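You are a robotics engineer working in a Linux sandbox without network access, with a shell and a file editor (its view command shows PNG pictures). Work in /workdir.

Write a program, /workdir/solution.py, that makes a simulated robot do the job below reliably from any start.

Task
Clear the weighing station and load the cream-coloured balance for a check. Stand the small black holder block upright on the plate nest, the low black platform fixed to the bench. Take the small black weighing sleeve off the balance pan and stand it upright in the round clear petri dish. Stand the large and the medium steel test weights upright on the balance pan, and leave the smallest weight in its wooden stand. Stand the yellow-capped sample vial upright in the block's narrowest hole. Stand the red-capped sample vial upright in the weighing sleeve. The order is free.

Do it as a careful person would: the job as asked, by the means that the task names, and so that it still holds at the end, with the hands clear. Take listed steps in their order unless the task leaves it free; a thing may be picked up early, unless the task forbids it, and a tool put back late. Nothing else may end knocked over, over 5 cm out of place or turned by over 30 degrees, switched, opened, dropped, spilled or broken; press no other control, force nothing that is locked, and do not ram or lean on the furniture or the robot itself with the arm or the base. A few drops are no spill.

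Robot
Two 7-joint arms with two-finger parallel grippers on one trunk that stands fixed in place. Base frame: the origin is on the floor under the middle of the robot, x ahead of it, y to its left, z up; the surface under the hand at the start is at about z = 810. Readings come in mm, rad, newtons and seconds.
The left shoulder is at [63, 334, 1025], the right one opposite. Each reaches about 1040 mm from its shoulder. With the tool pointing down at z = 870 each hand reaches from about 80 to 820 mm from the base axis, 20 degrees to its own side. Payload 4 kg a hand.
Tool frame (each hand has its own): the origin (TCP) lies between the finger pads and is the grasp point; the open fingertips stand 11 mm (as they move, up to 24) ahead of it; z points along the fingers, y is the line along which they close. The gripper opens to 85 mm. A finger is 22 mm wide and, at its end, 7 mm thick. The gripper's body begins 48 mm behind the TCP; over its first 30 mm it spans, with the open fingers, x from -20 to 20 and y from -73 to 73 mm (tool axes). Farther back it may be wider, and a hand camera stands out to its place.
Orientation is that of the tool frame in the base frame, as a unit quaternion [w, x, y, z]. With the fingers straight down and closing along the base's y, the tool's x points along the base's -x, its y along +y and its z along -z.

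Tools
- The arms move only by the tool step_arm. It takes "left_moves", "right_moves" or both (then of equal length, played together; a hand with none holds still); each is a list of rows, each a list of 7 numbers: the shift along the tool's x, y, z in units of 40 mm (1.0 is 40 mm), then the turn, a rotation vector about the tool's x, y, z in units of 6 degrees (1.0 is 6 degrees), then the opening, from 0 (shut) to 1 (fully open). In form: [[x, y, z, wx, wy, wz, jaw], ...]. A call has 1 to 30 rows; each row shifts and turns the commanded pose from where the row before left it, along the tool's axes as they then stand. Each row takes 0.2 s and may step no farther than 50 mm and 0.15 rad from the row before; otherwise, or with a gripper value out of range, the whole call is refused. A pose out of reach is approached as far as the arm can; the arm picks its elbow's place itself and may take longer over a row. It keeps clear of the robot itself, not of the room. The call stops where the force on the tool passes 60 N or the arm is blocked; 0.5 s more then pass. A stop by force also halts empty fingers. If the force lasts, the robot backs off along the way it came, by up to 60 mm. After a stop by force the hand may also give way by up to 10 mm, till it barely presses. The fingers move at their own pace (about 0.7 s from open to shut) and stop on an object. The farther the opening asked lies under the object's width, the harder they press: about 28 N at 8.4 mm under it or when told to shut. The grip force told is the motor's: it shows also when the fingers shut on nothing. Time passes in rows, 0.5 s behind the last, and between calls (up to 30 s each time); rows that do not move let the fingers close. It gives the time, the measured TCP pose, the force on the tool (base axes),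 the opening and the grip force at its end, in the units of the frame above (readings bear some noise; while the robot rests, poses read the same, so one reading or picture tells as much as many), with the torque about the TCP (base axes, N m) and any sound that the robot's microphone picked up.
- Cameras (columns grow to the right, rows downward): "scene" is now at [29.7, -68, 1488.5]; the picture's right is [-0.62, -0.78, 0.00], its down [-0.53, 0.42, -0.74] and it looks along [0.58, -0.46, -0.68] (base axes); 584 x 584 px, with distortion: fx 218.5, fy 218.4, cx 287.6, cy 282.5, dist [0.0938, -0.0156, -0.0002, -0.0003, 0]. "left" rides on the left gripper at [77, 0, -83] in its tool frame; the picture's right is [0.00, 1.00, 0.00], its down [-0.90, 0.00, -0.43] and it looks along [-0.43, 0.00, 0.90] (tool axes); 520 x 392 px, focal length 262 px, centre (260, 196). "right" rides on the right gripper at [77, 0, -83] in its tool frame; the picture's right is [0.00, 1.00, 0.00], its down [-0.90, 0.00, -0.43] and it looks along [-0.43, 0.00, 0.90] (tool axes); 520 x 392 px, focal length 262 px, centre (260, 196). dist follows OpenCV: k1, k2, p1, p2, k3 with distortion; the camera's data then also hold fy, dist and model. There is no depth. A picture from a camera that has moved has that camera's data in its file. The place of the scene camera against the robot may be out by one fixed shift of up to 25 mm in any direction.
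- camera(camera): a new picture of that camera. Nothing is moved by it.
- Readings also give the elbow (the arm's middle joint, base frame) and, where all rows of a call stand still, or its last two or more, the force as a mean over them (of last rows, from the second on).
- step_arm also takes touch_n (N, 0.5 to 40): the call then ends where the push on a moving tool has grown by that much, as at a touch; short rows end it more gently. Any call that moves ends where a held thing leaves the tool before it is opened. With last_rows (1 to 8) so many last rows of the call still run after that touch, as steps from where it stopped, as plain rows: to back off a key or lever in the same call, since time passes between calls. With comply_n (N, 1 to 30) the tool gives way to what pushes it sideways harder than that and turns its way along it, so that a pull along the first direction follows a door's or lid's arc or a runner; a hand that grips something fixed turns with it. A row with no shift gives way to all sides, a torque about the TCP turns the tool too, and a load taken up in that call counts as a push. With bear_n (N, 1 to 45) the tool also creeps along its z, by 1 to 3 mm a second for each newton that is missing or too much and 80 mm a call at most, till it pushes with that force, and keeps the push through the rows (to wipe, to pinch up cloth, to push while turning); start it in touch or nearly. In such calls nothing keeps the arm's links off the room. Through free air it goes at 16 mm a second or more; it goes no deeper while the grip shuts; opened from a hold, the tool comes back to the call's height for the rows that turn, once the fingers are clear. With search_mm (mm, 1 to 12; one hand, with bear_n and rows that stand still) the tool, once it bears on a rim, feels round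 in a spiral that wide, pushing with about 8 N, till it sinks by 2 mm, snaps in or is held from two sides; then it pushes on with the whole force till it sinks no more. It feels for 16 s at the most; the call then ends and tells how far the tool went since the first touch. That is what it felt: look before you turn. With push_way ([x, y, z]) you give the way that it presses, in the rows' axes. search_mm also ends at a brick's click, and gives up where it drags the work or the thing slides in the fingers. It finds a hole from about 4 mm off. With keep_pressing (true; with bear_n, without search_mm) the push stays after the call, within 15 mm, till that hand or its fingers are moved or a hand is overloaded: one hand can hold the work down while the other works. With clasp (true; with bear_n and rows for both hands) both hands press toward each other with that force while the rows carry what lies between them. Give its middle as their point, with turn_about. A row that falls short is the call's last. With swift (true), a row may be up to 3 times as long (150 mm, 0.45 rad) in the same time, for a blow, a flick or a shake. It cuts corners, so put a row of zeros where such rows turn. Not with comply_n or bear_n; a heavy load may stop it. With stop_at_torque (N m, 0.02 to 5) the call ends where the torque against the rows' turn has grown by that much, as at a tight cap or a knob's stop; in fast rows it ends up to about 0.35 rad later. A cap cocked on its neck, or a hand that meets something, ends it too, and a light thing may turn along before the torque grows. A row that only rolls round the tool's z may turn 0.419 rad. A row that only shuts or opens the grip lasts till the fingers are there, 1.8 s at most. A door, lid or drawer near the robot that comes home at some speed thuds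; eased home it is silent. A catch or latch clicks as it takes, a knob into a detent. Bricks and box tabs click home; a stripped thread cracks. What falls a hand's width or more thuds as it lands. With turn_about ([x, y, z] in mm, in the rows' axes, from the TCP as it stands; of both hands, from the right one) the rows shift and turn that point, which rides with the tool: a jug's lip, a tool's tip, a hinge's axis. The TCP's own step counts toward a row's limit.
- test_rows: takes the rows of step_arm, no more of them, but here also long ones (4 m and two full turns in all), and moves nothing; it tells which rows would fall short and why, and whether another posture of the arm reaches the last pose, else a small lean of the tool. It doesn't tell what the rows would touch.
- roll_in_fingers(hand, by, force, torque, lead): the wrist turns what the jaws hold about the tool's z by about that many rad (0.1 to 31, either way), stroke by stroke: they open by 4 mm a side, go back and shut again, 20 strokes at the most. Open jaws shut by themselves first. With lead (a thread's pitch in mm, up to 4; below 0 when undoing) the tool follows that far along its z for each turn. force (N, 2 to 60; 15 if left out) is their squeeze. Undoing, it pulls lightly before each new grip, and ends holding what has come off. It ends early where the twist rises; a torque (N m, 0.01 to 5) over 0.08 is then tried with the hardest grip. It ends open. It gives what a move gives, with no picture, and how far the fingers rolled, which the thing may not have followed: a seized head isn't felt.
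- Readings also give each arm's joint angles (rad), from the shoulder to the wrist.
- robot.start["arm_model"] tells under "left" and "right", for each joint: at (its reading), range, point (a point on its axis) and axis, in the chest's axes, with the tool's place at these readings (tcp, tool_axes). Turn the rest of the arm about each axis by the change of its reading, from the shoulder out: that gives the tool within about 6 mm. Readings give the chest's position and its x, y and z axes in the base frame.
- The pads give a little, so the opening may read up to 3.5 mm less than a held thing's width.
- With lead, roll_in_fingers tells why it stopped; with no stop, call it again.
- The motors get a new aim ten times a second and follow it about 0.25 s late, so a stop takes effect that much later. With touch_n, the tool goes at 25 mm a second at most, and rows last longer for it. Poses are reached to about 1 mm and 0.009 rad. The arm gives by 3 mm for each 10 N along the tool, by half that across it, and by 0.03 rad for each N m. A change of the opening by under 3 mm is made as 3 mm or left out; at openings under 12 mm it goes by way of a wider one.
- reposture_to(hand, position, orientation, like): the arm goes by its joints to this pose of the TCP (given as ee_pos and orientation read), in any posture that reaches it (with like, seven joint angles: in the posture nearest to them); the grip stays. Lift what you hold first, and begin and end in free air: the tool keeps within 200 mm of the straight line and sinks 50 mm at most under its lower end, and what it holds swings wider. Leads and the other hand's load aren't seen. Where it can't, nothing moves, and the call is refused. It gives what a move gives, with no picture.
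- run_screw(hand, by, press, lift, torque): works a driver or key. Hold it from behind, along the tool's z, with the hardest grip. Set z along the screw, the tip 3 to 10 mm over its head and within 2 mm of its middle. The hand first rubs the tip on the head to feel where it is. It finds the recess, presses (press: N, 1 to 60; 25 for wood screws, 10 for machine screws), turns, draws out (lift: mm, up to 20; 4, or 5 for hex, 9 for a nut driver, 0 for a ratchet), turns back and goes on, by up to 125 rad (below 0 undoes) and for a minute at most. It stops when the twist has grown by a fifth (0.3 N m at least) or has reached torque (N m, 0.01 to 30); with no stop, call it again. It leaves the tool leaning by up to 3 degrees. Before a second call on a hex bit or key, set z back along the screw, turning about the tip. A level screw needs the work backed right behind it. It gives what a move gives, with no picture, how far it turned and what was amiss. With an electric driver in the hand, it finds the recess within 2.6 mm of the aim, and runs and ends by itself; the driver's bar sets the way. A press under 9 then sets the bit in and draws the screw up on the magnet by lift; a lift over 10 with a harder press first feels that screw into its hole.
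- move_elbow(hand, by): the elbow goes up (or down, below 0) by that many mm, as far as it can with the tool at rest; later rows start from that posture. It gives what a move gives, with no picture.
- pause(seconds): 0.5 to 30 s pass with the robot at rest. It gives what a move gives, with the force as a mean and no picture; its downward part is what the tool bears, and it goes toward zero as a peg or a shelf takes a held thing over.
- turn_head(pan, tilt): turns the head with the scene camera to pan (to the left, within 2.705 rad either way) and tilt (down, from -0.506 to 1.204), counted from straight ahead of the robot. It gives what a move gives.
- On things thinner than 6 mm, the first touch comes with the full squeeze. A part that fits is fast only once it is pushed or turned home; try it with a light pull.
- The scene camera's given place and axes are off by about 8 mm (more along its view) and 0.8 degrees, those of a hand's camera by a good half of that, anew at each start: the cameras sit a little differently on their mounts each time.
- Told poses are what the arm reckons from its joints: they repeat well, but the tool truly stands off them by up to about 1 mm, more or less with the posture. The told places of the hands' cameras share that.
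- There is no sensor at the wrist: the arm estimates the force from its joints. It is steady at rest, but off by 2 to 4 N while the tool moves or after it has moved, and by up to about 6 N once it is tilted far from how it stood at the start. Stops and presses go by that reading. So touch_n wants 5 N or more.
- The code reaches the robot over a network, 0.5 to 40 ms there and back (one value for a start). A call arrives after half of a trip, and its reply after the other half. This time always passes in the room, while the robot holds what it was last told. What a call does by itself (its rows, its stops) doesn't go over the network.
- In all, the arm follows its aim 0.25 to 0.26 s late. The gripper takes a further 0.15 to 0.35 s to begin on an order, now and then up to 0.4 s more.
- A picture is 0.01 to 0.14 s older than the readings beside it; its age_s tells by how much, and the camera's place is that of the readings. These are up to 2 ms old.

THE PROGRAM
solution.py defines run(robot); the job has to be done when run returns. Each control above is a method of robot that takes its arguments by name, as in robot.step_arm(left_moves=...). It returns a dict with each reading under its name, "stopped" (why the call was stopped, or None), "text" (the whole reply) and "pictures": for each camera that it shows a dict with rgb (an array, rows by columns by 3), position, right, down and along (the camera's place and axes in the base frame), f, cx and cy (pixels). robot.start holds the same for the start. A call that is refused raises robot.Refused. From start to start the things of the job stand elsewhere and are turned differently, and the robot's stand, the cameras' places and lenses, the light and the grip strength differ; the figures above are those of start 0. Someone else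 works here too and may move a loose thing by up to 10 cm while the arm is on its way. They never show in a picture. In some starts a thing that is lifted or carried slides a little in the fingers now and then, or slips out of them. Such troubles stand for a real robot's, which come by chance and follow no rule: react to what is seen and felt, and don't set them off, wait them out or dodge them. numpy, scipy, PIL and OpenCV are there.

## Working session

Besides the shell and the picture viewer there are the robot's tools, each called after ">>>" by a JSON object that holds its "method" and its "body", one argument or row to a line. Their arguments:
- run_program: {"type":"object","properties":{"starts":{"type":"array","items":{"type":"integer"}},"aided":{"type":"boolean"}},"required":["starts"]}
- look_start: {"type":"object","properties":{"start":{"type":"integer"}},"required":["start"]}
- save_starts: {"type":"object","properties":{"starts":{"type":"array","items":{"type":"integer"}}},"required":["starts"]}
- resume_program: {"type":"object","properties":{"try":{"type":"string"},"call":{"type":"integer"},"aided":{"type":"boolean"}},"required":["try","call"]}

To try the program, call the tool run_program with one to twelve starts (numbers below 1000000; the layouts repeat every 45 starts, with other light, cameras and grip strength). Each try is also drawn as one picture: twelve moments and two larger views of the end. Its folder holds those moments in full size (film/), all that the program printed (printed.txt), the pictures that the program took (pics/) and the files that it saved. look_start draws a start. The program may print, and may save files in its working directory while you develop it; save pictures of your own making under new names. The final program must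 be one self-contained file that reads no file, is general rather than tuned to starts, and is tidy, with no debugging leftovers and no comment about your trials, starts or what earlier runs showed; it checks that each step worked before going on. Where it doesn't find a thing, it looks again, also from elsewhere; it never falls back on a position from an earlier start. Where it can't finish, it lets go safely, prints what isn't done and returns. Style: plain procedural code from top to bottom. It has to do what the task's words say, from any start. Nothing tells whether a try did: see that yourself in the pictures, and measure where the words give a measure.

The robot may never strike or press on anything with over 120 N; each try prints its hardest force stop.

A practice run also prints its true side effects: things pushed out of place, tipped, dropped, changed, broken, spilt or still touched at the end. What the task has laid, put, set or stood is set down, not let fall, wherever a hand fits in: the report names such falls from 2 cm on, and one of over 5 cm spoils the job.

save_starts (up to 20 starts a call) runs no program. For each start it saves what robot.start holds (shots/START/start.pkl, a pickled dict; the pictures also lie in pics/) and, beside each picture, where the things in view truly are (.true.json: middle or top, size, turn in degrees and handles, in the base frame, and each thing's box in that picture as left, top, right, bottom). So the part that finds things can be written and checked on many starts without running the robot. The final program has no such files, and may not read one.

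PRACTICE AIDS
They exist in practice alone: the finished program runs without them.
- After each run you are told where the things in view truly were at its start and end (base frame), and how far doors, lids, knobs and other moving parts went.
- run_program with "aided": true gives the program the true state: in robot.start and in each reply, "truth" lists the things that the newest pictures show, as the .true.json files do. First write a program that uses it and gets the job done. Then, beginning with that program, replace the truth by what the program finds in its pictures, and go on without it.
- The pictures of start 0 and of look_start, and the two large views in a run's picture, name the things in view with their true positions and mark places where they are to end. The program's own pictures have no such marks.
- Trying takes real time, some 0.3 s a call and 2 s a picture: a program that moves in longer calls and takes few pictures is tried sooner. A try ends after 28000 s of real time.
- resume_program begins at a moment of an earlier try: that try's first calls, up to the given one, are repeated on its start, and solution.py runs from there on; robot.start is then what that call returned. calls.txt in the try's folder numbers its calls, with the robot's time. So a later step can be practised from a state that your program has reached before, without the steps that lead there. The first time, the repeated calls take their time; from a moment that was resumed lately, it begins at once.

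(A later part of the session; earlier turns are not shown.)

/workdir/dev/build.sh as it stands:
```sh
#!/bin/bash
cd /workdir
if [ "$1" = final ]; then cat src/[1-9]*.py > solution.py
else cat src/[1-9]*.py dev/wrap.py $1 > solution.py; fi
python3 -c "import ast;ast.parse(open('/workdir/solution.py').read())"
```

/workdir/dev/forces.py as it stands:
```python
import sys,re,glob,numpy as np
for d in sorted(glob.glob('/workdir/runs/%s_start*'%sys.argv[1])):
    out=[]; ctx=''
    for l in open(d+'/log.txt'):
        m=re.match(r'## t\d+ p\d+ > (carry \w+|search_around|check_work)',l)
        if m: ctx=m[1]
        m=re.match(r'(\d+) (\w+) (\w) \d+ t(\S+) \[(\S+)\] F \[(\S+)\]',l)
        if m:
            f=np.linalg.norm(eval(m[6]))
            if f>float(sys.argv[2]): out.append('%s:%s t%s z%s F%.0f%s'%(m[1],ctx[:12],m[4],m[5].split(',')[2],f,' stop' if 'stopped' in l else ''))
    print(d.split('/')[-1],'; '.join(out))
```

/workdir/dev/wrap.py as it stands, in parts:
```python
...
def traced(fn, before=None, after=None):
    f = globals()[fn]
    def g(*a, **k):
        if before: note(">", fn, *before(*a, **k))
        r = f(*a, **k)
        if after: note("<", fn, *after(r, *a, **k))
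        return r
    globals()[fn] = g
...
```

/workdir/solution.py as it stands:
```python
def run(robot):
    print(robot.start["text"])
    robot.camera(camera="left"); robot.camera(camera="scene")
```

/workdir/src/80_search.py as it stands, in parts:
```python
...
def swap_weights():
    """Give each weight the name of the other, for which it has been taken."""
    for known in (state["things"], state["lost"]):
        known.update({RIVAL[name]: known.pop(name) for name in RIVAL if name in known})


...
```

```bash
cd /workdir; cat dev/mc.py; (python3 dev/offplan.py "range(0,23)" > /tmp/plan_a.txt 2>&1 &) ; python3 dev/offplan.py "range(23,45)" > /tmp/plan_b.txt 2>&1; sleep 25; cat /tmp/plan_a.txt /tmp/plan_b.txt
```

```text
exec(open('/workdir/dev/offplan.py').read().split("if __name__")[0])
import pickle
BOX=FIXED_SOLIDS[1:]
def free(name,th):
    P=corners_of(name,th); P=np.vstack([P,(P[:8]+P[8:])/2,(P[:8]*3+P[8:])/4,(P[:8]+3*P[8:])/4])
    b=to_bench(th['at'])
    return distance_to(np.vstack([BOX[:len(FIXTURES)-1],loose_solids(name)]),P).min()>0.3 and distance_to(BOX[len(FIXTURES)-1:],th['at'][None]+[0,0,8])[0]>3 and -155<b[0]<480 and -300<b[1]<575
def solve(name,th):
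    T=state['things']; T[name]=th; out=[]
    for _ in range(4):
        p=plan_carry(name)
        if not np.isfinite(p['cost']): return out+['NONE']
        out.append('%.1f'%p['cost'])
        if p['final']: return out
        T[name]=dict(at=p['target'],turn=T[name]['turn']+p['place'][3]-p['pick'][3],lying=p['lying'] and T[name]['lying'])
    return out+['LOOP']
if __name__=='__main__':
  mode,N,seed=sys.argv[1],int(sys.argv[2]),int(sys.argv[3]); rng=np.random.default_rng(seed); bad=[]; t0=time.time(); costs=[]
  for i in range(N):
    s=rng.integers(45); setup(s); T=state['things']; name=rng.choice([n for n in T if n!='dish' and (n!='sleeve' or mode!='stand')]); th=T.pop(name); origin=th['at']
    if name!='sleeve' and name!='block': T['sleeve']['at']=seat('sleeve')
    if name=='yellow vial' and 'block' in T: T['block']['at']=from_bench([0,0,NEST_Z])
    if name=='yellow vial' and 'block' not in T: continue
    state['tries']={n:0 for n in SHAPES}; goal=targets(name)[0]
    while True:
        if mode=='stand': at=np.r_[origin[:2]+turned([rng.uniform(50,100),0],rng.uniform(0,360)),810]; new=dict(th,at=at,turn=rng.uniform(0,360))
        else: new=dict(at=np.r_[(origin+(goal-origin)*rng.uniform(0,1))[:2]+rng.normal(0,25,2),810],turn=rng.uniform(0,360),lying=int(rng.integers(1,3)) if name=='block' else True)
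        if free(name,new) and surface_under(new['at'][None])[0,2]==810: break
    if mode=='lie' and name!='block':
        for _ in range(rng.integers(100)):
            nxt=dict(new,at=new['at']+turned([0,1.,0],new['turn']))
            if not free(name,nxt): break
            new=nxt
    r=solve(name,new); costs.append(float(r[0]) if r[0]!='NONE' else 99)
    if r[-1] in ('NONE','LOOP'): bad.append((s,name,new)); print(s,int(state['bench'][2]),name,to_bench(new['at'])[:2],'%.0f'%wrap(new['turn']-state['bench'][2]),'reach %.0f'%min(apart(new['at'],shoulder(h)) for h in SIDE),r,flush=True)
  print(len(bad),'of',len(costs),'cost pct',np.percentile(costs,[50,75,90]),'%.0fs'%(time.time()-t0)); pickle.dump(bad,open(f'/tmp/bad_{mode}.pkl','wb'))
1 45 yel:r30/2.6 4s
2 0 red:l30/7.2R 15s
3 45 blo:l38/3.6R 11s
5 45 blo:l38/3.3R 9s
7 45 blo:l38/3.7R 7s
10 45 blo:r10/8.5 NOROUTE 8s
14 0 blo:r30/3.5 4s
15 45 blo:l46/3.7R 13s
16 90 red:l30/3.6 9s
17 0 red:l30/4.2R 18s
18 0 red:l30/3.9R 10s
19 0 red:r30/2.5 med:r-22/2.9 2s
21 45 blo:l38/3.3R yel:r62/2.6 8s
26 0 red:r22/3.9 12s
27 45 blo:l22/3.2R yel:r68/4.5 15s
29 45 med:r-22/4.0 8s
39 45 yel:r74/13.9R red:r54/2.7 blo:r10/5.7 8s
41 45 blo:l10/4.0R 10s
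42 45 yel:l68/8.4R red:l30/10.3R 33s
```

```bash
cd /workdir; cat >> dev/wrap.py <<'E'
traced("swap_weights", lambda: ())
E
cat > dev/exp_swap.py <<'E'
_find_everything = find_everything
def find_everything():
    _find_everything(); swap_weights()
E
dev/build.sh dev/exp_swap.py
```

```text
(no output)
```

>>> {"method": "run_program", "body": {
  "starts": [8788,10,7677,4329],
  "aided": true
}}

```text
start 8788: the program ran to its end; ended at 667 s after 378 calls; force stops 0; side effects: none; picture: runs/038_start8788/film.png
truly, at the start (base frame, mm): vial holder block middle [602.0, -668.0, 836.0], turned 57.0 degrees; plate nest top [396.0, -766.0, 839.0], turned 0.0 degrees; weighing sleeve top [709.0, -302.0, 871.0], turned -147.0 degrees; petri dish top [685.0, -802.0, 814.0], turned -70.0 degrees; hundred gram test weight middle [281.0, -656.0, 829.0], turned 101.0 degrees; weighing pan top [692.0, -303.0, 868.0], turned 0.0 degrees; fifty gram test weight middle [310.0, -229.0, 825.0], turned -134.0 degrees; holder block narrow hole top [584.0, -671.0, 835.0], turned 57.0 degrees; sample vial middle [455.0, -357.0, 833.0], turned -2.0 degrees; vial cap middle [464.0, -243.0, 946.0], turned -89.0 degrees; vial cap middle [444.0, -243.0, 946.0], turned -58.0 degrees; vial cap middle [484.0, -243.0, 946.0], turned -114.0 degrees; vial cap middle [424.0, -243.0, 946.0], turned -53.0 degrees; vial cap middle [404.0, -243.0, 946.0], turned 165.0 degrees; vial cap middle [384.0, -243.0, 946.0], turned -30.0 degrees; glass vial middle [464.0, -243.0, 926.0], turned -89.0 degrees
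truly, at the end (base frame, mm): vial holder block middle [399.0, -765.0, 865.0], turned 38.0 degrees; plate nest top [396.0, -766.0, 839.0], turned 0.0 degrees; weighing sleeve top [685.0, -801.0, 817.0], turned 110.0 degrees; petri dish top [685.0, -802.0, 814.0], turned -70.0 degrees; hundred gram test weight middle [711.0, -292.0, 887.0], turned 131.0 degrees; weighing pan top [692.0, -303.0, 867.0], turned 0.0 degrees; fifty gram test weight middle [675.0, -312.0, 882.0], turned -37.0 degrees; sample vial middle [381.0, -762.0, 887.0], turned 105.0 degrees; holder block narrow hole top [381.0, -762.0, 864.0], turned 38.0 degrees; sample vial middle [685.0, -801.0, 840.0], turned -86.0 degrees; emergency stop middle [85.0, -769.0, 899.0], slid to 0.0 (shut 0.0, open 6.0); glass vial middle [387.0, -649.0, 962.0], turned 30.0 degrees; clamp valve middle [82.0, -845.0, 862.0], turned to 0.0 degrees (shut 0.0, open 90.0); front clamp jaw middle [387.0, -670.0, 925.0], slid to -1.1 (shut -1.0, open 3.0); air pump switch middle [22.0, -845.0, 862.0], turned to 0.0 degrees (shut 0.0, open 90.0); rear clamp jaw middle [387.0, -627.0, 925.0], slid to -1.1 (shut -1.0, open 3.0)
truly, parts that move: rear clamp jaw slides from -1 (shut) to 3 (open) mm: -1.1 at the start, -1.1 to -1.1 on the way, -1.1 at the end; front clamp jaw slides from -1 (shut) to 3 (open) mm: -1.1 at the start, -1.1 to -1.1 on the way, -1.1 at the end; emergency stop slides from 0 (shut) to 6 (open) mm: 0 at the start, 0 to 0 on the way, 0 at the end; clamp valve turns from 0 (shut) to 90 (open) degrees: 0 at the start, 0 to 0 on the way, 0 at the end; air pump switch turns from 0 (shut) to 90 (open) degrees: 0 at the start, 0 to 0 on the way, 0 at the end; balance calibrate key slides from 0 (shut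) to 2 (open) mm: -0 at the start, -0 to -0 on the way, -0 at the end; balance tare key slides from 0 (shut) to 2 (open) mm: -0 at the start, -0 to -0 on the way, -0 at the end; balance power key slides from 0 (shut) to 2 (open) mm: -0 at the start, -0 to -0 on the way, -0 at the end
Everything is in its place.
sim 667 s, cpu 105 s, 66 pictures, tries 0111121

start 10: the program ran to its end; ended at 770 s after 444 calls; force stops 0; side effects: none; picture: runs/038_start10/film.png
truly, at the start (base frame, mm): vial holder block middle [764.0, -190.0, 836.0], turned 72.0 degrees; plate nest top [786.0, -296.0, 839.0], turned 45.0 degrees; weighing sleeve top [652.0, 238.0, 871.0], turned 113.0 degrees; petri dish top [964.0, 21.0, 814.0], turned -57.0 degrees; hundred gram test weight middle [533.0, 28.0, 829.0], turned 174.0 degrees; weighing pan top [668.0, 240.0, 868.0], turned 45.0 degrees; fifty gram test weight middle [344.0, 3.0, 825.0], turned -2.0 degrees; sample vial middle [773.0, -97.0, 833.0], turned 42.0 degrees; holder block narrow hole top [748.0, -198.0, 835.0], turned 72.0 degrees; sample vial middle [526.0, -214.0, 833.0], turned 103.0 degrees; vial cap middle [465.0, 121.0, 946.0], turned -44.0 degrees; vial cap middle [478.0, 135.0, 946.0], turned -69.0 degrees; vial cap middle [451.0, 107.0, 946.0], turned -13.0 degrees; vial cap middle [436.0, 93.0, 946.0], turned -8.0 degrees; vial cap middle [493.0, 121.0, 946.0], turned -91.0 degrees; vial cap middle [422.0, 78.0, 946.0], turned -150.0 degrees
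truly, at the end (base frame, mm): vial holder block middle [793.0, -301.0, 865.0], turned 98.0 degrees; plate nest top [786.0, -296.0, 839.0], turned 45.0 degrees; weighing sleeve top [964.0, 19.0, 817.0], turned 52.0 degrees; petri dish top [964.0, 21.0, 814.0], turned -57.0 degrees; hundred gram test weight middle [674.0, 261.0, 887.0], turned 111.0 degrees; weighing pan top [668.0, 240.0, 867.0], turned 45.0 degrees; fifty gram test weight middle [648.0, 234.0, 882.0], turned 20.0 degrees; sample vial middle [782.0, -316.0, 887.0], turned 56.0 degrees; holder block narrow hole top [781.0, -316.0, 864.0], turned 98.0 degrees; sample vial middle [964.0, 19.0, 840.0], turned -166.0 degrees; barrier belt middle [145.0, 713.0, 929.0], its own corners [[-156.0, 1005.0, 905.0], [447.0, 421.0, 905.0], [447.0, 421.0, 955.0], [-156.0, 1005.0, 955.0]], 8% lying open; barrier belt middle [366.0, 981.0, 929.0], its own corners [[84.0, 1252.0, 905.0], [648.0, 710.0, 905.0], [648.0, 710.0, 955.0], [84.0, 1252.0, 955.0]], 8% lying open; mains switch middle [442.0, -755.0, 862.0], turned to 90.0 degrees (shut 0.0, open 90.0)
truly, parts that move: balance power key slides from 0 (shut) to 2 (open) mm: -0 at the start, -0 to -0 on the way, -0 at the end; shaker run key slides from 0 (shut) to 2 (open) mm: -0 at the start, -0 to -0 on the way, -0 at the end; mains switch turns from 0 (shut) to 90 (open) degrees: 90 at the start, 90 to 90 on the way, 90 at the end; shaker speed dial turns from -60 (shut) to 60 (open) degrees: -60 at the start, -60 to -60 on the way, -60 at the end; emergency stop slides from 0 (shut) to 6 (open) mm: 0 at the start, 0 to 0 on the way, 0 at the end; shaker heat dial turns from -60 (shut) to 60 (open) degrees: -60 at the start, -60 to -60 on the way, -60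 at the end; air pump switch turns from 0 (shut) to 90 (open) degrees: 0 at the start, 0 to 0 on the way, 0 at the end; front clamp jaw slides from -1 (shut) to 3 (open) mm: -1.1 at the start, -1.1 to -1 on the way, -1.1 at the end
Everything is in its place.
sim 770 s, cpu 104 s, 66 pictures, tries 0112121

start 7677: the program ran to its end; ended at 978 s after 549 calls; force stops 0; side effects: none; picture: runs/038_start7677/film.png
truly, at the start (base frame, mm): vial holder block middle [797.0, 204.0, 836.0], turned 85.0 degrees; plate nest top [786.0, -226.0, 839.0], turned 45.0 degrees; weighing sleeve top [644.0, 297.0, 871.0], turned 91.0 degrees; petri dish top [877.0, 13.0, 814.0], turned -153.0 degrees; hundred gram test weight middle [453.0, -25.0, 829.0], turned 104.0 degrees; weighing pan top [668.0, 310.0, 868.0], turned 45.0 degrees; fifty gram test weight middle [399.0, -45.0, 825.0], turned -176.0 degrees; sample vial middle [974.0, 54.0, 833.0], turned -121.0 degrees; holder block narrow hole top [782.0, 193.0, 835.0], turned 85.0 degrees; sample vial middle [588.0, -208.0, 833.0], turned -65.0 degrees; vial cap middle [451.0, 177.0, 946.0], turned -13.0 degrees; vial cap middle [465.0, 192.0, 946.0], turned -44.0 degrees; vial cap middle [436.0, 163.0, 946.0], turned -8.0 degrees; vial cap middle [478.0, 206.0, 946.0], turned -69.0 degrees; vial cap middle [422.0, 149.0, 946.0], turned -150.0 degrees; vial cap middle [408.0, 135.0, 946.0], turned 15.0 degrees
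truly, at the end (base frame, mm): vial holder block middle [785.0, -223.0, 865.0], turned 159.0 degrees; plate nest top [786.0, -226.0, 839.0], turned 45.0 degrees; weighing sleeve top [877.0, 13.0, 817.0], turned 53.0 degrees; petri dish top [877.0, 13.0, 814.0], turned -153.0 degrees; hundred gram test weight middle [688.0, 316.0, 887.0], turned 175.0 degrees; weighing pan top [668.0, 310.0, 867.0], turned 45.0 degrees; fifty gram test weight middle [648.0, 304.0, 882.0], turned -23.0 degrees; sample vial middle [792.0, -240.0, 887.0], turned -115.0 degrees; holder block narrow hole top [792.0, -240.0, 864.0], turned 159.0 degrees; sample vial middle [876.0, 13.0, 840.0], turned -59.0 degrees; barrier belt middle [145.0, 784.0, 929.0], its own corners [[-156.0, 1076.0, 905.0], [447.0, 492.0, 905.0], [447.0, 492.0, 955.0], [-156.0, 1076.0, 955.0]], 8% lying open; barrier belt middle [366.0, 1052.0, 929.0], its own corners [[84.0, 1323.0, 905.0], [648.0, 781.0, 905.0], [648.0, 781.0, 955.0], [84.0, 1323.0, 955.0]], 8% lying open; mains switch middle [442.0, -684.0, 862.0], turned to 90.0 degrees (shut 0.0, open 90.0)
truly, parts that move: rear clamp jaw slides from -1 (shut) to 3 (open) mm: -1.1 at the start, -1.1 to -1.1 on the way, -1.1 at the end; emergency stop slides from 0 (shut) to 6 (open) mm: 0 at the start, 0 to 0 on the way, 0 at the end; clamp valve turns from 0 (shut) to 90 (open) degrees: 0 at the start, 0 to 0 on the way, 0 at the end; shaker run key slides from 0 (shut) to 2 (open) mm: -0 at the start, -0 to -0 on the way, -0 at the end; air pump switch turns from 0 (shut) to 90 (open) degrees: 0 at the start, 0 to 0 on the way, 0 at the end; mains switch turns from 0 (shut) to 90 (open) degrees: 90 at the start, 90 to 90 on the way, 90 at the end; shaker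 speed dial turns from -60 (shut) to 60 (open) degrees: -60 at the start, -60 to -60 on the way, -60 at the end; shaker heat dial turns from -60 (shut) to 60 (open) degrees: -60 at the start, -60 to -60 on the way, -60 at the end
Everything is in its place.
sim 978 s, cpu 152 s, 92 pictures, tries 0111261

start 4329: the program ran to its end; ended at 1547 s after 882 calls; force stops 0; side effects: none; picture: runs/038_start4329/film.png
truly, at the start (base frame, mm): vial holder block middle [634.0, -365.0, 836.0], turned -158.0 degrees; plate nest top [446.0, -716.0, 839.0], turned 0.0 degrees; weighing sleeve top [713.0, -253.0, 871.0], turned -26.0 degrees; petri dish top [505.0, -810.0, 814.0], turned 131.0 degrees; hundred gram test weight middle [336.0, -522.0, 829.0], turned -106.0 degrees; weighing pan top [742.0, -253.0, 868.0], turned 0.0 degrees; fifty gram test weight middle [506.0, -350.0, 825.0], turned -131.0 degrees; sample vial middle [709.0, -644.0, 833.0], turned -15.0 degrees; holder block narrow hole top [651.0, -373.0, 835.0], turned -158.0 degrees; sample vial middle [332.0, -449.0, 833.0], turned 110.0 degrees; glass vial middle [437.0, -599.0, 962.0], turned 30.0 degrees; rear clamp jaw middle [437.0, -577.0, 925.0], slid to -1.1 (shut -1.0, open 3.0); front clamp jaw middle [437.0, -620.0, 925.0], slid to -1.1 (shut -1.0, open 3.0); vial cap middle [454.0, -193.0, 946.0], turned 165.0 degrees; vial cap middle [474.0, -193.0, 946.0], turned -53.0 degrees; vial cap middle [434.0, -193.0, 946.0], turned -30.0 degrees
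truly, at the end (base frame, mm): vial holder block middle [451.0, -715.0, 865.0], turned -136.0 degrees; plate nest top [446.0, -716.0, 839.0], turned 0.0 degrees; weighing sleeve top [504.0, -811.0, 817.0], turned -84.0 degrees; petri dish top [505.0, -810.0, 814.0], turned 131.0 degrees; hundred gram test weight middle [725.0, -261.0, 887.0], turned -132.0 degrees; weighing pan top [742.0, -253.0, 867.0], turned 0.0 degrees; fifty gram test weight middle [761.0, -260.0, 882.0], turned -142.0 degrees; sample vial middle [470.0, -717.0, 887.0], turned 8.0 degrees; holder block narrow hole top [469.0, -716.0, 864.0], turned -136.0 degrees; sample vial middle [504.0, -811.0, 840.0], turned 166.0 degrees; emergency stop middle [135.0, -719.0, 899.0], slid to 0.0 (shut 0.0, open 6.0); clamp valve middle [132.0, -795.0, 862.0], turned to 0.0 degrees (shut 0.0, open 90.0); air pump switch middle [72.0, -795.0, 862.0], turned to 0.0 degrees (shut 0.0, open 90.0); sample vial middle [240.0, -915.0, 836.0], turned -12.0 degrees; shaker heat dial middle [7.0, -796.0, 862.0], turned to -60.0 degrees (shut -60.0, open 60.0); shaker run key middle [6.0, -717.0, 876.0], slid to -0.0 (shut 0.0, open 2.0)
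truly, parts that move: rear clamp jaw slides from -1 (shut) to 3 (open) mm: -1.1 at the start, -1.1 to -1.1 on the way, -1.1 at the end; front clamp jaw slides from -1 (shut) to 3 (open) mm: -1.1 at the start, -1.1 to -1.1 on the way, -1.1 at the end; emergency stop slides from 0 (shut) to 6 (open) mm: 0 at the start, 0 to 0 on the way, 0 at the end; clamp valve turns from 0 (shut) to 90 (open) degrees: 0 at the start, 0 to 0 on the way, 0 at the end; air pump switch turns from 0 (shut) to 90 (open) degrees: 0 at the start, 0 to 0 on the way, 0 at the end; shaker heat dial turns from -60 (shut) to 60 (open) degrees: -60 at the start, -60 to -60 on the way, -60 at the end; shaker run key slides from 0 (shut) to 2 (open) mm: -0 at the start, -0 to -0 on the way, -0 at the end; balance calibrate key slides from 0 (shut) to 2 (open) mm: -0 at the start, -0 to -0 on the way, -0 at the end
Everything is in its place.
sim 1547 s, cpu 335 s, 186 pictures, tries 0111311
```

```bash
cd /workdir; for s in 10 7677 4329 8788; do echo == $s; grep -E "> carry|< pick_up False|swap|FAILED|NO ROUTE|straighten|identify .*weight" runs/038_start$s/log.txt | cut -c1-150 | uniq | head -44; done; python3 dev/forces.py 038 8
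```

```text
== 10
## t116 p20 < identify large weight True
## t136 p22 < identify medium weight True
## t165 p24 > swap_weights
## t165 p24 > carry sleeve right pick [650.8,227.9,898.0,83.8,54.0] place [954.0,16.9,844.0,21.2,54.0] cost 1.48 final True gap 33.50
## t226 p28 > carry medium weight right pick [532.7,20.0,841.7,87.1,38.0] place [666.9,255.0,899.7,43.9,38.0] cost 0.55 final True gap 32.00
## t245 p30 > swap_weights
## t248 p30 < pick_up False 31.50
## t270 p34 < identify medium weight True
## t270 p34 > carry large weight right pick [536.0,23.9,843.7,107.3,38.0] place [666.9,255.0,901.7,43.9,38.0] cost 0.49 final True gap 36.00
## t312 p37 > carry red vial left pick [529.7,-204.1,859.0,-109.3,54.0] place [955.5,22.4,866.0,-19.0,54.0] cost 1.19 final True gap 29.00
## t390 p41 > carry medium weight left pick [339.8,2.7,842.4,1.0,22.0] place [643.0,232.3,900.4,30.8,22.0] cost 0.39 final True gap 32.00
## t440 p44 > carry block right pick [774.4,-192.9,860.5,-17.3,10.0] place [796.7,-294.6,889.5,2.8,10.0] cost 6.91 final True gap 55.00
## t495 p47 > carry yellow vial right pick [767.6,-98.7,867.3,18.1,30.0] place [767.0,-308.3,921.3,1.8,30.0] cost 0.50 final True gap 29.00
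## t645 p55 > carry yellow vial right pick [879.9,-386.2,866.7,-14.0,38.0] place [774.8,-317.6,920.7,31.3,38.0] cost 0.51 final True gap 29.00
== 7677
## t170 p24 < identify large weight False
## t191 p26 < identify medium weight True
## t226 p32 < identify large weight True
## t226 p32 > swap_weights
## t226 p32 > carry sleeve right pick [639.9,290.1,899.6,67.1,46.0] place [871.3,8.7,845.6,32.8,46.0] cost 0.35 final True gap 33.50
## t291 p36 > carry red vial left pick [578.8,-208.0,860.6,-5.6,46.0] place [867.0,12.0,867.6,-1.3,46.0] cost 0.27 final True gap 29.00
## t368 p40 > carry large weight left pick [394.5,-44.9,844.3,2.3,30.0] place [681.6,318.0,902.3,-11.2,30.0] cost 0.35 final True gap 36.00
## t386 p42 > swap_weights
## t390 p42 < pick_up False 35.60
## t408 p46 < identify large weight True
## t408 p46 > carry medium weight left pick [400.3,-39.5,842.3,-87.8,30.0] place [681.6,318.0,900.3,-11.2,30.0] cost 0.58 final True gap 32.00
## t436 p48 TRAVEL FAILED left [681.5,318.0,928.8,-11.2,30.0] [661.8,280.0,930.2,-19.2,29.9]
## t457 p52 < identify medium weight True
## t457 p52 > carry medium weight left pick [659.6,170.1,836.5,-52.5,0.0] place [701.4,143.2,836.5,-136.2,0.0] cost 11.23 final False gap 27.00
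## t469 p53 < pick_up False 26.90
## t487 p57 < identify medium weight True
## t487 p57 > carry medium weight left pick [663.8,165.4,838.5,-50.2,-15.0] place [696.9,138.9,838.5,-136.2,-15.0] cost 11.59 final False gap 27.00
## t500 p58 < pick_up False 26.90
## t520 p62 < identify medium weight True
## t520 p62 > carry medium weight left pick [661.7,166.6,838.0,129.0,10.0] place [732.7,109.0,838.0,-18.2,10.0] cost 13.34 final False gap 27.00
## t594 p69 < identify medium weight True
## t594 p69 > carry medium weight right pick [719.9,111.9,837.1,-22.1,46.0] place [720.1,-25.7,841.5,153.7,-44.0] cost 4.98 final False gap 27.00
## t661 p72 > carry large weight left pick [514.5,-20.7,844.3,-78.0,30.0] place [681.6,318.0,902.3,-11.2,30.0] cost 0.26 final True gap 36.00
## t722 p75 > carry block right pick [786.5,205.8,867.0,-4.1,62.0] place [781.3,-234.6,896.0,68.3,62.0] cost 3.42 final True gap 55.00
## t787 p78 > carry yellow vial left pick [964.5,56.5,864.0,-16.8,54.0] place [782.5,-240.2,918.0,-8.0,54.0] cost 3.20 final True gap 29.00
## t860 p82 > carry medium weight left pick [732.2,-31.2,842.3,-28.3,30.0] place [642.5,302.8,900.3,27.6,30.0] cost 0.22 final True gap 32.00
== 4329
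## t164 p24 < identify large weight False
## t195 p26 < identify medium weight True
## t234 p34 < identify large weight False
## t357 p48 < identify large weight False
## t405 p54 < identify large weight False
## t430 p60 < identify large weight False
## t459 p66 < identify large weight False
## t512 p72 < identify large weight False
## t530 p73 > straighten_arm left
## t574 p78 < identify large weight False
## t600 p82 < identify large weight True
## t600 p82 > swap_weights
## t600 p82 > carry sleeve right pick [707.8,-253.1,901.4,6.8,22.0] place [501.9,-805.9,847.4,-47.1,22.0] cost 0.04 final True gap 33.50
## t650 p86 > carry block right pick [632.0,-360.7,861.4,-67.9,22.0] place [444.5,-711.0,890.4,-44.7,22.0] cost 0.13 final True gap 60.00
## t692 p89 > carry yellow vial right pick [704.0,-640.2,867.3,-35.8,30.0] place [461.0,-713.7,921.3,-13.4,30.0] cost 0.54 final True gap 29.00
## t744 p93 > carry large weight right pick [501.3,-355.0,844.3,47.4,30.0] place [756.2,-265.7,902.3,55.7,30.0] cost 0.59 final True gap 36.00
## t766 p95 > swap_weights
## t769 p95 < pick_up False 35.50
## t793 p99 < identify large weight False
## t922 p115 < identify large weight False
## t944 p119 < identify large weight False
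## t987 p125 < identify large weight False
## t1020 p131 < identify large weight False
## t1061 p135 < identify large weight False
## t1080 p136 > straighten_arm left
## t1120 p141 < identify large weight False
## t1146 p145 < identify large weight True
## t1146 p145 > carry medium weight right pick [502.0,-359.2,842.3,66.9,30.0] place [756.2,-265.7,900.3,55.7,30.0] cost 0.86 final True gap 32.00
## t1192 p148 > carry red vial right pick [332.9,-443.6,862.4,-103.5,22.0] place [501.7,-805.9,869.4,-47.1,22.0] cost 0.94 final True gap 29.00
## t1249 p152 > carry large weight right pick [270.0,-600.4,844.4,18.5,22.0] place [719.1,-261.3,902.4,6.0,22.0] cost 0.52 final True gap 36.00
## t1272 p154 TRAVEL FAILED right [719.2,-261.3,929.5,6.0,22.0] [298.6,-569.1,902.0,13.8,22.1]
## t1355 p162 < identify large weight False
## t1461 p176 < identify large weight True
## t1461 p176 > carry large weight right pick [271.6,-602.9,844.4,18.5,22.0] place [719.1,-261.3,902.4,6.0,22.0] cost 0.50 final True gap 36.00
== 8788
## t77 p9 > straighten_arm left
## t220 p26 < identify large weight True
## t249 p28 < identify medium weight True
## t289 p32 > swap_weights
## t289 p32 > carry block right pick [598.1,-665.1,861.4,-33.0,22.0] place [394.4,-761.1,890.4,-52.2,22.0] cost 0.01 final True gap 60.00
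## t327 p35 > carry sleeve right pick [704.9,-306.7,901.3,52.5,30.0] place [679.9,-798.6,847.3,-37.1,30.0] cost 0.11 final True gap 33.50
## t373 p39 > carry red vial right pick [451.2,-360.0,862.3,46.3,30.0] place [680.3,-797.5,869.3,-37.0,30.0] cost 0.51 final True gap 29.00
## t427 p43 > carry yellow vial right pick [289.7,-826.2,867.3,-105.6,30.0] place [374.8,-760.4,921.3,-23.5,30.0] cost 0.61 final True gap 29.00
## t480 p47 > carry medium weight right pick [275.1,-656.9,842.3,4.1,30.0] place [707.1,-297.1,900.3,53.3,30.0] cost 1.11 final True gap 32.00
## t496 p49 > swap_weights
## t499 p49 < pick_up False 31.90
## t529 p53 < identify medium weight True
## t529 p53 > carry large weight right pick [278.3,-656.4,844.3,24.6,30.0] place [707.1,-297.1,902.3,53.3,30.0] cost 1.23 final True gap 36.00
## t582 p56 > carry medium weight right pick [309.7,-223.9,848.4,-67.9,22.0] place [670.4,-313.9,906.4,21.7,22.0] cost 2.33 final True gap 27.00
038_start10 308:carry yellow t534.3 z948.9 F9; 323:carry yellow t558.7 z949.5 F9
038_start4329 
038_start7677 
038_start8788 
```

```bash
cd /workdir; ls; ls src; wc -l src/*.py; grep -n "large weight" runs/038_start4329/log.txt | head -80
```

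```text
dev
old
pics
runs
shots
solution.py
src
start0
10_head.py
20_room.py
30_plan.py
40_move.py
50_look.py
60_see.py
70_find.py
80_search.py
90_job.py
  124 src/10_head.py
  187 src/20_room.py
  254 src/30_plan.py
  151 src/40_move.py
   69 src/50_look.py
  103 src/60_see.py
  219 src/70_find.py
  224 src/80_search.py
  240 src/90_job.py
 1571 total
43:## t96 p20   measure large weight views 12 r 3 sure 2.58 bench [-111.7,192.7,810.0] shift [0.2,-0.6] err[-0.3,0.4] 
44:## t96 p20   measure large weight views 12 r 3 sure 1.17 bench [60.0,360.9,810.0] shift [0.8,-0.2] err[171.2,168.8] 
45:## t96 p20   measure large weight views 12 r 3 sure 1.20 bench [417.2,580.7,810.0] shift [0.6,1.0] err[528.1,389.0] 
46:## t96 p20   measure lying large weight views 12 r 3 sure 0.95 bench [431.3,584.4,810.0] shift [2.1,-0.2] err[542.2,392.8] 
47:## t96 p20   measure lying large weight views 12 r 3 sure 0.99 bench [427.2,579.1,810.0] shift [-2.0,-1.5] err[538.1,387.5] 
48:## t96 p20   measure large weight views 12 r 3 sure 1.21 bench [-155.0,492.7,810.0] shift [1.5,2.2] err[-44.0,300.3] 
49:## t96 p20   measure large weight views 12 r 3 sure 1.01 bench [-18.5,158.2,810.0] shift [-2.5,-2.0] err[93.0,-34.0] 
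50:## t96 p20   measure lying large weight views 12 r 3 sure 0.87 bench [-28.2,157.9,810.0] shift [-1.8,-0.4] err[83.2,-34.3] 
51:## t96 p20   measure lying large weight views 12 r 3 sure 0.86 bench [-31.5,166.7,810.0] shift [-1.0,0.5] err[80.0,-25.5] 
56:## t134 p22   measure large weight views 2 r 7 sure 0.30 bench [-117.9,196.4,810.0] shift [-6.2,3.6] err[55.5,81.0] 
67:## t164 p24   measure large weight views 2 r 7 sure 0.56 bench [-160.2,495.0,810.0] shift [-5.1,2.4] err[12.8,379.7] 
68:## t164 p24 < identify large weight False
97:## t207 p28 > search_around [-117.9,196.4,825.0] ['large weight']
100:## t216 p30   measure large weight views 2 r 3 sure 1.13 bench [-110.5,254.5,810.0] shift [1.4,1.1] err[62.8,139.2] 
101:## t216 p30   measure large weight views 2 r 3 sure 0.86 bench [-159.0,276.5,810.0] shift [0.9,2.1] err[14.3,161.2] 
104:## t226 p32   measure large weight views 2 r 7 sure 0.68 bench [-108.0,254.6,810.0] shift [2.5,0.1] err[65.3,139.3] 
107:## t234 p34   measure large weight views 2 r 7 sure 0.56 bench [-152.4,279.4,810.0] shift [6.5,2.9] err[20.8,164.0] 
108:## t234 p34 < identify large weight False
132:## t300 p46   measure large weight views 12 r 3 sure 1.15 bench [413.6,579.0,810.0] shift [0.0,-0.6] err[586.5,464.4] 
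133:## t300 p46   measure lying large weight views 12 r 3 sure 1.01 bench [431.8,581.0,810.0] shift [2.2,2.0] err[604.7,466.4] 
134:## t300 p46   measure lying large weight views 12 r 3 sure 1.02 bench [429.7,583.0,810.0] shift [4.1,0.0] err[602.6,468.4] 
135:## t300 p46   measure large weight views 12 r 3 sure 1.00 bench [-166.0,114.7,810.0] shift [-3.0,2.2] err[7.5,-0.7] 
136:## t300 p46   measure large weight views 12 r 3 sure 0.99 bench [100.1,338.2,810.0] shift [1.9,1.1] err[273.3,223.2] 
137:## t300 p46   measure large weight views 12 r 3 sure 1.09 bench [-169.4,541.4,810.0] shift [-3.9,-3.0] err[3.6,426.0] 
138:## t300 p46   measure large weight views 12 r 3 sure 0.99 bench [-16.1,162.0,810.0] shift [-0.1,1.8] err[157.3,46.8] 
139:## t300 p46   measure lying large weight views 12 r 3 sure 1.02 bench [429.7,583.0,810.0] shift [0.1,-0.6] err[602.6,468.4] 
140:## t300 p46   measure lying large weight views 12 r 3 sure 1.01 bench [431.8,581.0,810.0] shift [2.2,1.4] err[604.7,466.4] 
141:## t300 p46   measure lying large weight views 12 r 3 sure 1.10 bench [457.8,589.5,810.0] shift [4.2,1.9] err[630.7,474.9] 
142:## t300 p46   measure lying large weight views 12 r 3 sure 0.92 bench [443.0,591.5,810.0] shift [1.4,3.9] err[615.8,476.9] 
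152:## t357 p48   measure large weight views 2 r 7 sure 0.62 bench [415.4,570.3,810.0] shift [1.9,-8.8] err[588.3,455.7] 
153:## t357 p48   measure lying large weight views 12 r 7 sure 1.13 bench [457.8,588.9,810.0] shift [0.0,-0.6] err[630.7,474.3] 
154:## t357 p48   measure lying large weight views 12 r 7 sure 1.13 bench [457.8,588.9,810.0] shift [0.0,0.0] err[630.7,474.3] 
155:## t357 p48 < identify large weight False
156:## t357 p48 > search_around [40.0,565.0,830.0] ['large weight']
162:## t373 p50   measure large weight views 2 r 3 sure 0.86 bench [152.1,509.4,810.0] shift [1.1,1.5] err[325.0,394.4] 
163:## t373 p50   measure lying large weight views 2 r 3 sure 0.91 bench [117.9,568.3,810.0] shift [-0.1,-2.6] err[290.8,453.3] 
172:## t399 p52   measure lying large weight views 2 r 7 sure 0.25 bench [124.1,570.3,810.0] shift [6.2,2.0] err[297.0,455.3] 
175:## t405 p54   measure large weight views 2 r 7 sure 0.64 bench [153.2,510.4,810.0] shift [1.1,1.0] err[326.2,395.4] 
176:## t405 p54 < identify large weight False
177:## t405 p54 > search_around [170.0,500.0,830.0] ['large weight']
180:## t412 p56   measure large weight views 2 r 3 sure 0.87 bench [71.5,587.1,810.0] shift [0.4,0.0] err[244.4,472.1] 
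181:## t412 p56   measure large weight views 2 r 3 sure 0.92 bench [85.0,400.4,810.0] shift [-0.9,-0.8] err[258.1,285.3] 
182:## t412 p56   measure lying large weight views 2 r 3 sure 0.87 bench [95.7,392.0,810.0] shift [-1.2,-0.4] err[268.9,276.9] 
183:## t412 p56   measure large weight views 2 r 3 sure 0.92 bench [252.7,486.3,856.0] shift [4.8,-1.6] err[425.8,371.4] 
184:## t412 p56   measure lying large weight views 2 r 3 sure 0.98 bench [234.1,420.9,856.0] shift [-1.8,-1.0] err[407.3,306.1] 
185:## t412 p56   measure lying large weight views 2 r 3 sure 0.86 bench [225.9,432.6,856.0] shift [-2.0,-1.4] err[399.0,317.7] 
188:## t422 p58   measure lying large weight views 2 r 7 sure 0.80 bench [242.4,413.0,856.0] shift [8.2,-7.9] err[415.5,298.2] 
193:## t430 p60   measure large weight views 2 r 7 sure 0.39 bench [77.7,403.4,810.0] shift [-7.2,3.0] err[250.9,288.3] 
194:## t430 p60 < identify large weight False
195:## t430 p60 > search_around [45.0,435.0,830.0] ['large weight']
199:## t439 p62   measure lying large weight views 2 r 3 sure 0.86 bench [95.6,286.1,810.0] shift [1.1,-1.6] err[268.8,171.0] 
200:## t439 p62   measure large weight views 2 r 3 sure 0.97 bench [91.7,307.4,810.0] shift [-1.1,1.5] err[265.0,192.4] 
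201:## t439 p62   measure lying large weight views 2 r 3 sure 0.91 bench [68.9,354.1,810.0] shift [-2.0,-2.9] err[242.1,239.0] 
202:## t439 p62   measure lying large weight views 2 r 3 sure 0.93 bench [51.9,353.7,810.0] shift [-3.0,4.8] err[225.1,238.7] 
205:## t451 p64   measure large weight views 2 r 7 sure 0.66 bench [87.6,313.1,810.0] shift [-4.1,5.6] err[260.8,198.0] 
208:## t459 p66   measure lying large weight views 2 r 7 sure 0.82 bench [49.6,354.6,810.0] shift [-2.2,0.9] err[222.8,239.5] 
209:## t459 p66 < identify large weight False
210:## t459 p66 > search_around [-80.0,500.0,830.0] ['large weight']
220:## t485 p68   measure large weight views 2 r 3 sure 1.02 bench [-50.6,514.6,810.0] shift [-0.6,-0.4] err[122.4,399.4] 
221:## t485 p68   measure large weight views 2 r 3 sure 0.95 bench [-49.4,481.6,810.0] shift [0.6,-3.4] err[123.6,366.4] 
225:## t497 p70   measure large weight views 2 r 7 sure 0.86 bench [-44.7,512.1,810.0] shift [5.9,-2.5] err[128.3,396.9] 
230:## t512 p72   measure large weight views 2 r 7 sure 0.89 bench [-51.4,474.2,810.0] shift [-2.0,-7.4] err[121.6,359.0] 
231:## t512 p72 < identify large weight False
232:## t512 p72 > search_around [30.0,150.0,830.0] ['large weight']
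244:## t540 p74   measure large weight views 2 r 3 sure 1.10 bench [-34.9,96.7,810.0] shift [-1.9,0.6] err[138.6,-18.5] 
245:## t540 p74   measure large weight views 2 r 3 sure 0.97 bench [3.1,65.8,810.0] shift [0.2,-0.2] err[176.7,-49.4] 
246:## t540 p74   measure large weight views 2 r 3 sure 0.91 bench [-23.5,56.4,810.0] shift [0.6,-0.6] err[150.1,-58.7] 
247:## t540 p74   measure lying large weight views 2 r 3 sure 0.85 bench [-17.3,184.2,810.0] shift [-1.4,0.1] err[156.1,69.0] 
248:## t540 p74   measure lying large weight views 2 r 3 sure 1.02 bench [15.1,10.5,839.0] shift [-0.8,2.5] err[188.7,-104.6] 
249:## t540 p74   measure lying large weight views 2 r 3 sure 0.86 bench [3.5,32.2,839.0] shift [-0.4,0.1] err[177.1,-83.0] 
256:## t560 p76   measure large weight views 2 r 7 sure 0.68 bench [-26.2,102.9,810.0] shift [8.8,6.2] err[147.3,-12.2] 
262:## t574 p78   measure lying large weight views 2 r 7 sure 0.34 bench [15.3,11.8,839.0] shift [0.2,1.2] err[189.0,-103.4] 
263:## t574 p78 < identify large weight False
264:## t574 p78 > search_around [-50.0,120.0,830.0] ['large weight']
270:## t584 p80   measure large weight views 2 r 3 sure 0.99 bench [-20.1,155.5,810.0] shift [-0.1,-3.5] err[153.4,40.3] 
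271:## t584 p80   measure lying large weight views 2 r 3 sure 1.09 bench [-16.8,161.2,810.0] shift [-0.8,1.8] err[156.6,46.0] 
272:## t584 p80   measure lying large weight views 2 r 3 sure 0.91 bench [-24.7,162.3,810.0] shift [-0.6,-1.1] err[148.8,47.2] 
273:## t584 p80   measure large weight views 2 r 3 sure 1.27 bench [-166.5,113.8,810.0] shift [-2.5,-0.4] err[7.0,-1.6] 
274:## t584 p80   measure large weight views 2 r 3 sure 0.96 bench [-108.9,255.0,810.0] shift [-2.1,2.9] err[64.4,139.7] 
275:## t584 p80   measure large weight views 2 r 3 sure 0.88 bench [13.4,75.3,810.0] shift [0.5,0.4] err[187.0,-39.8] 
```

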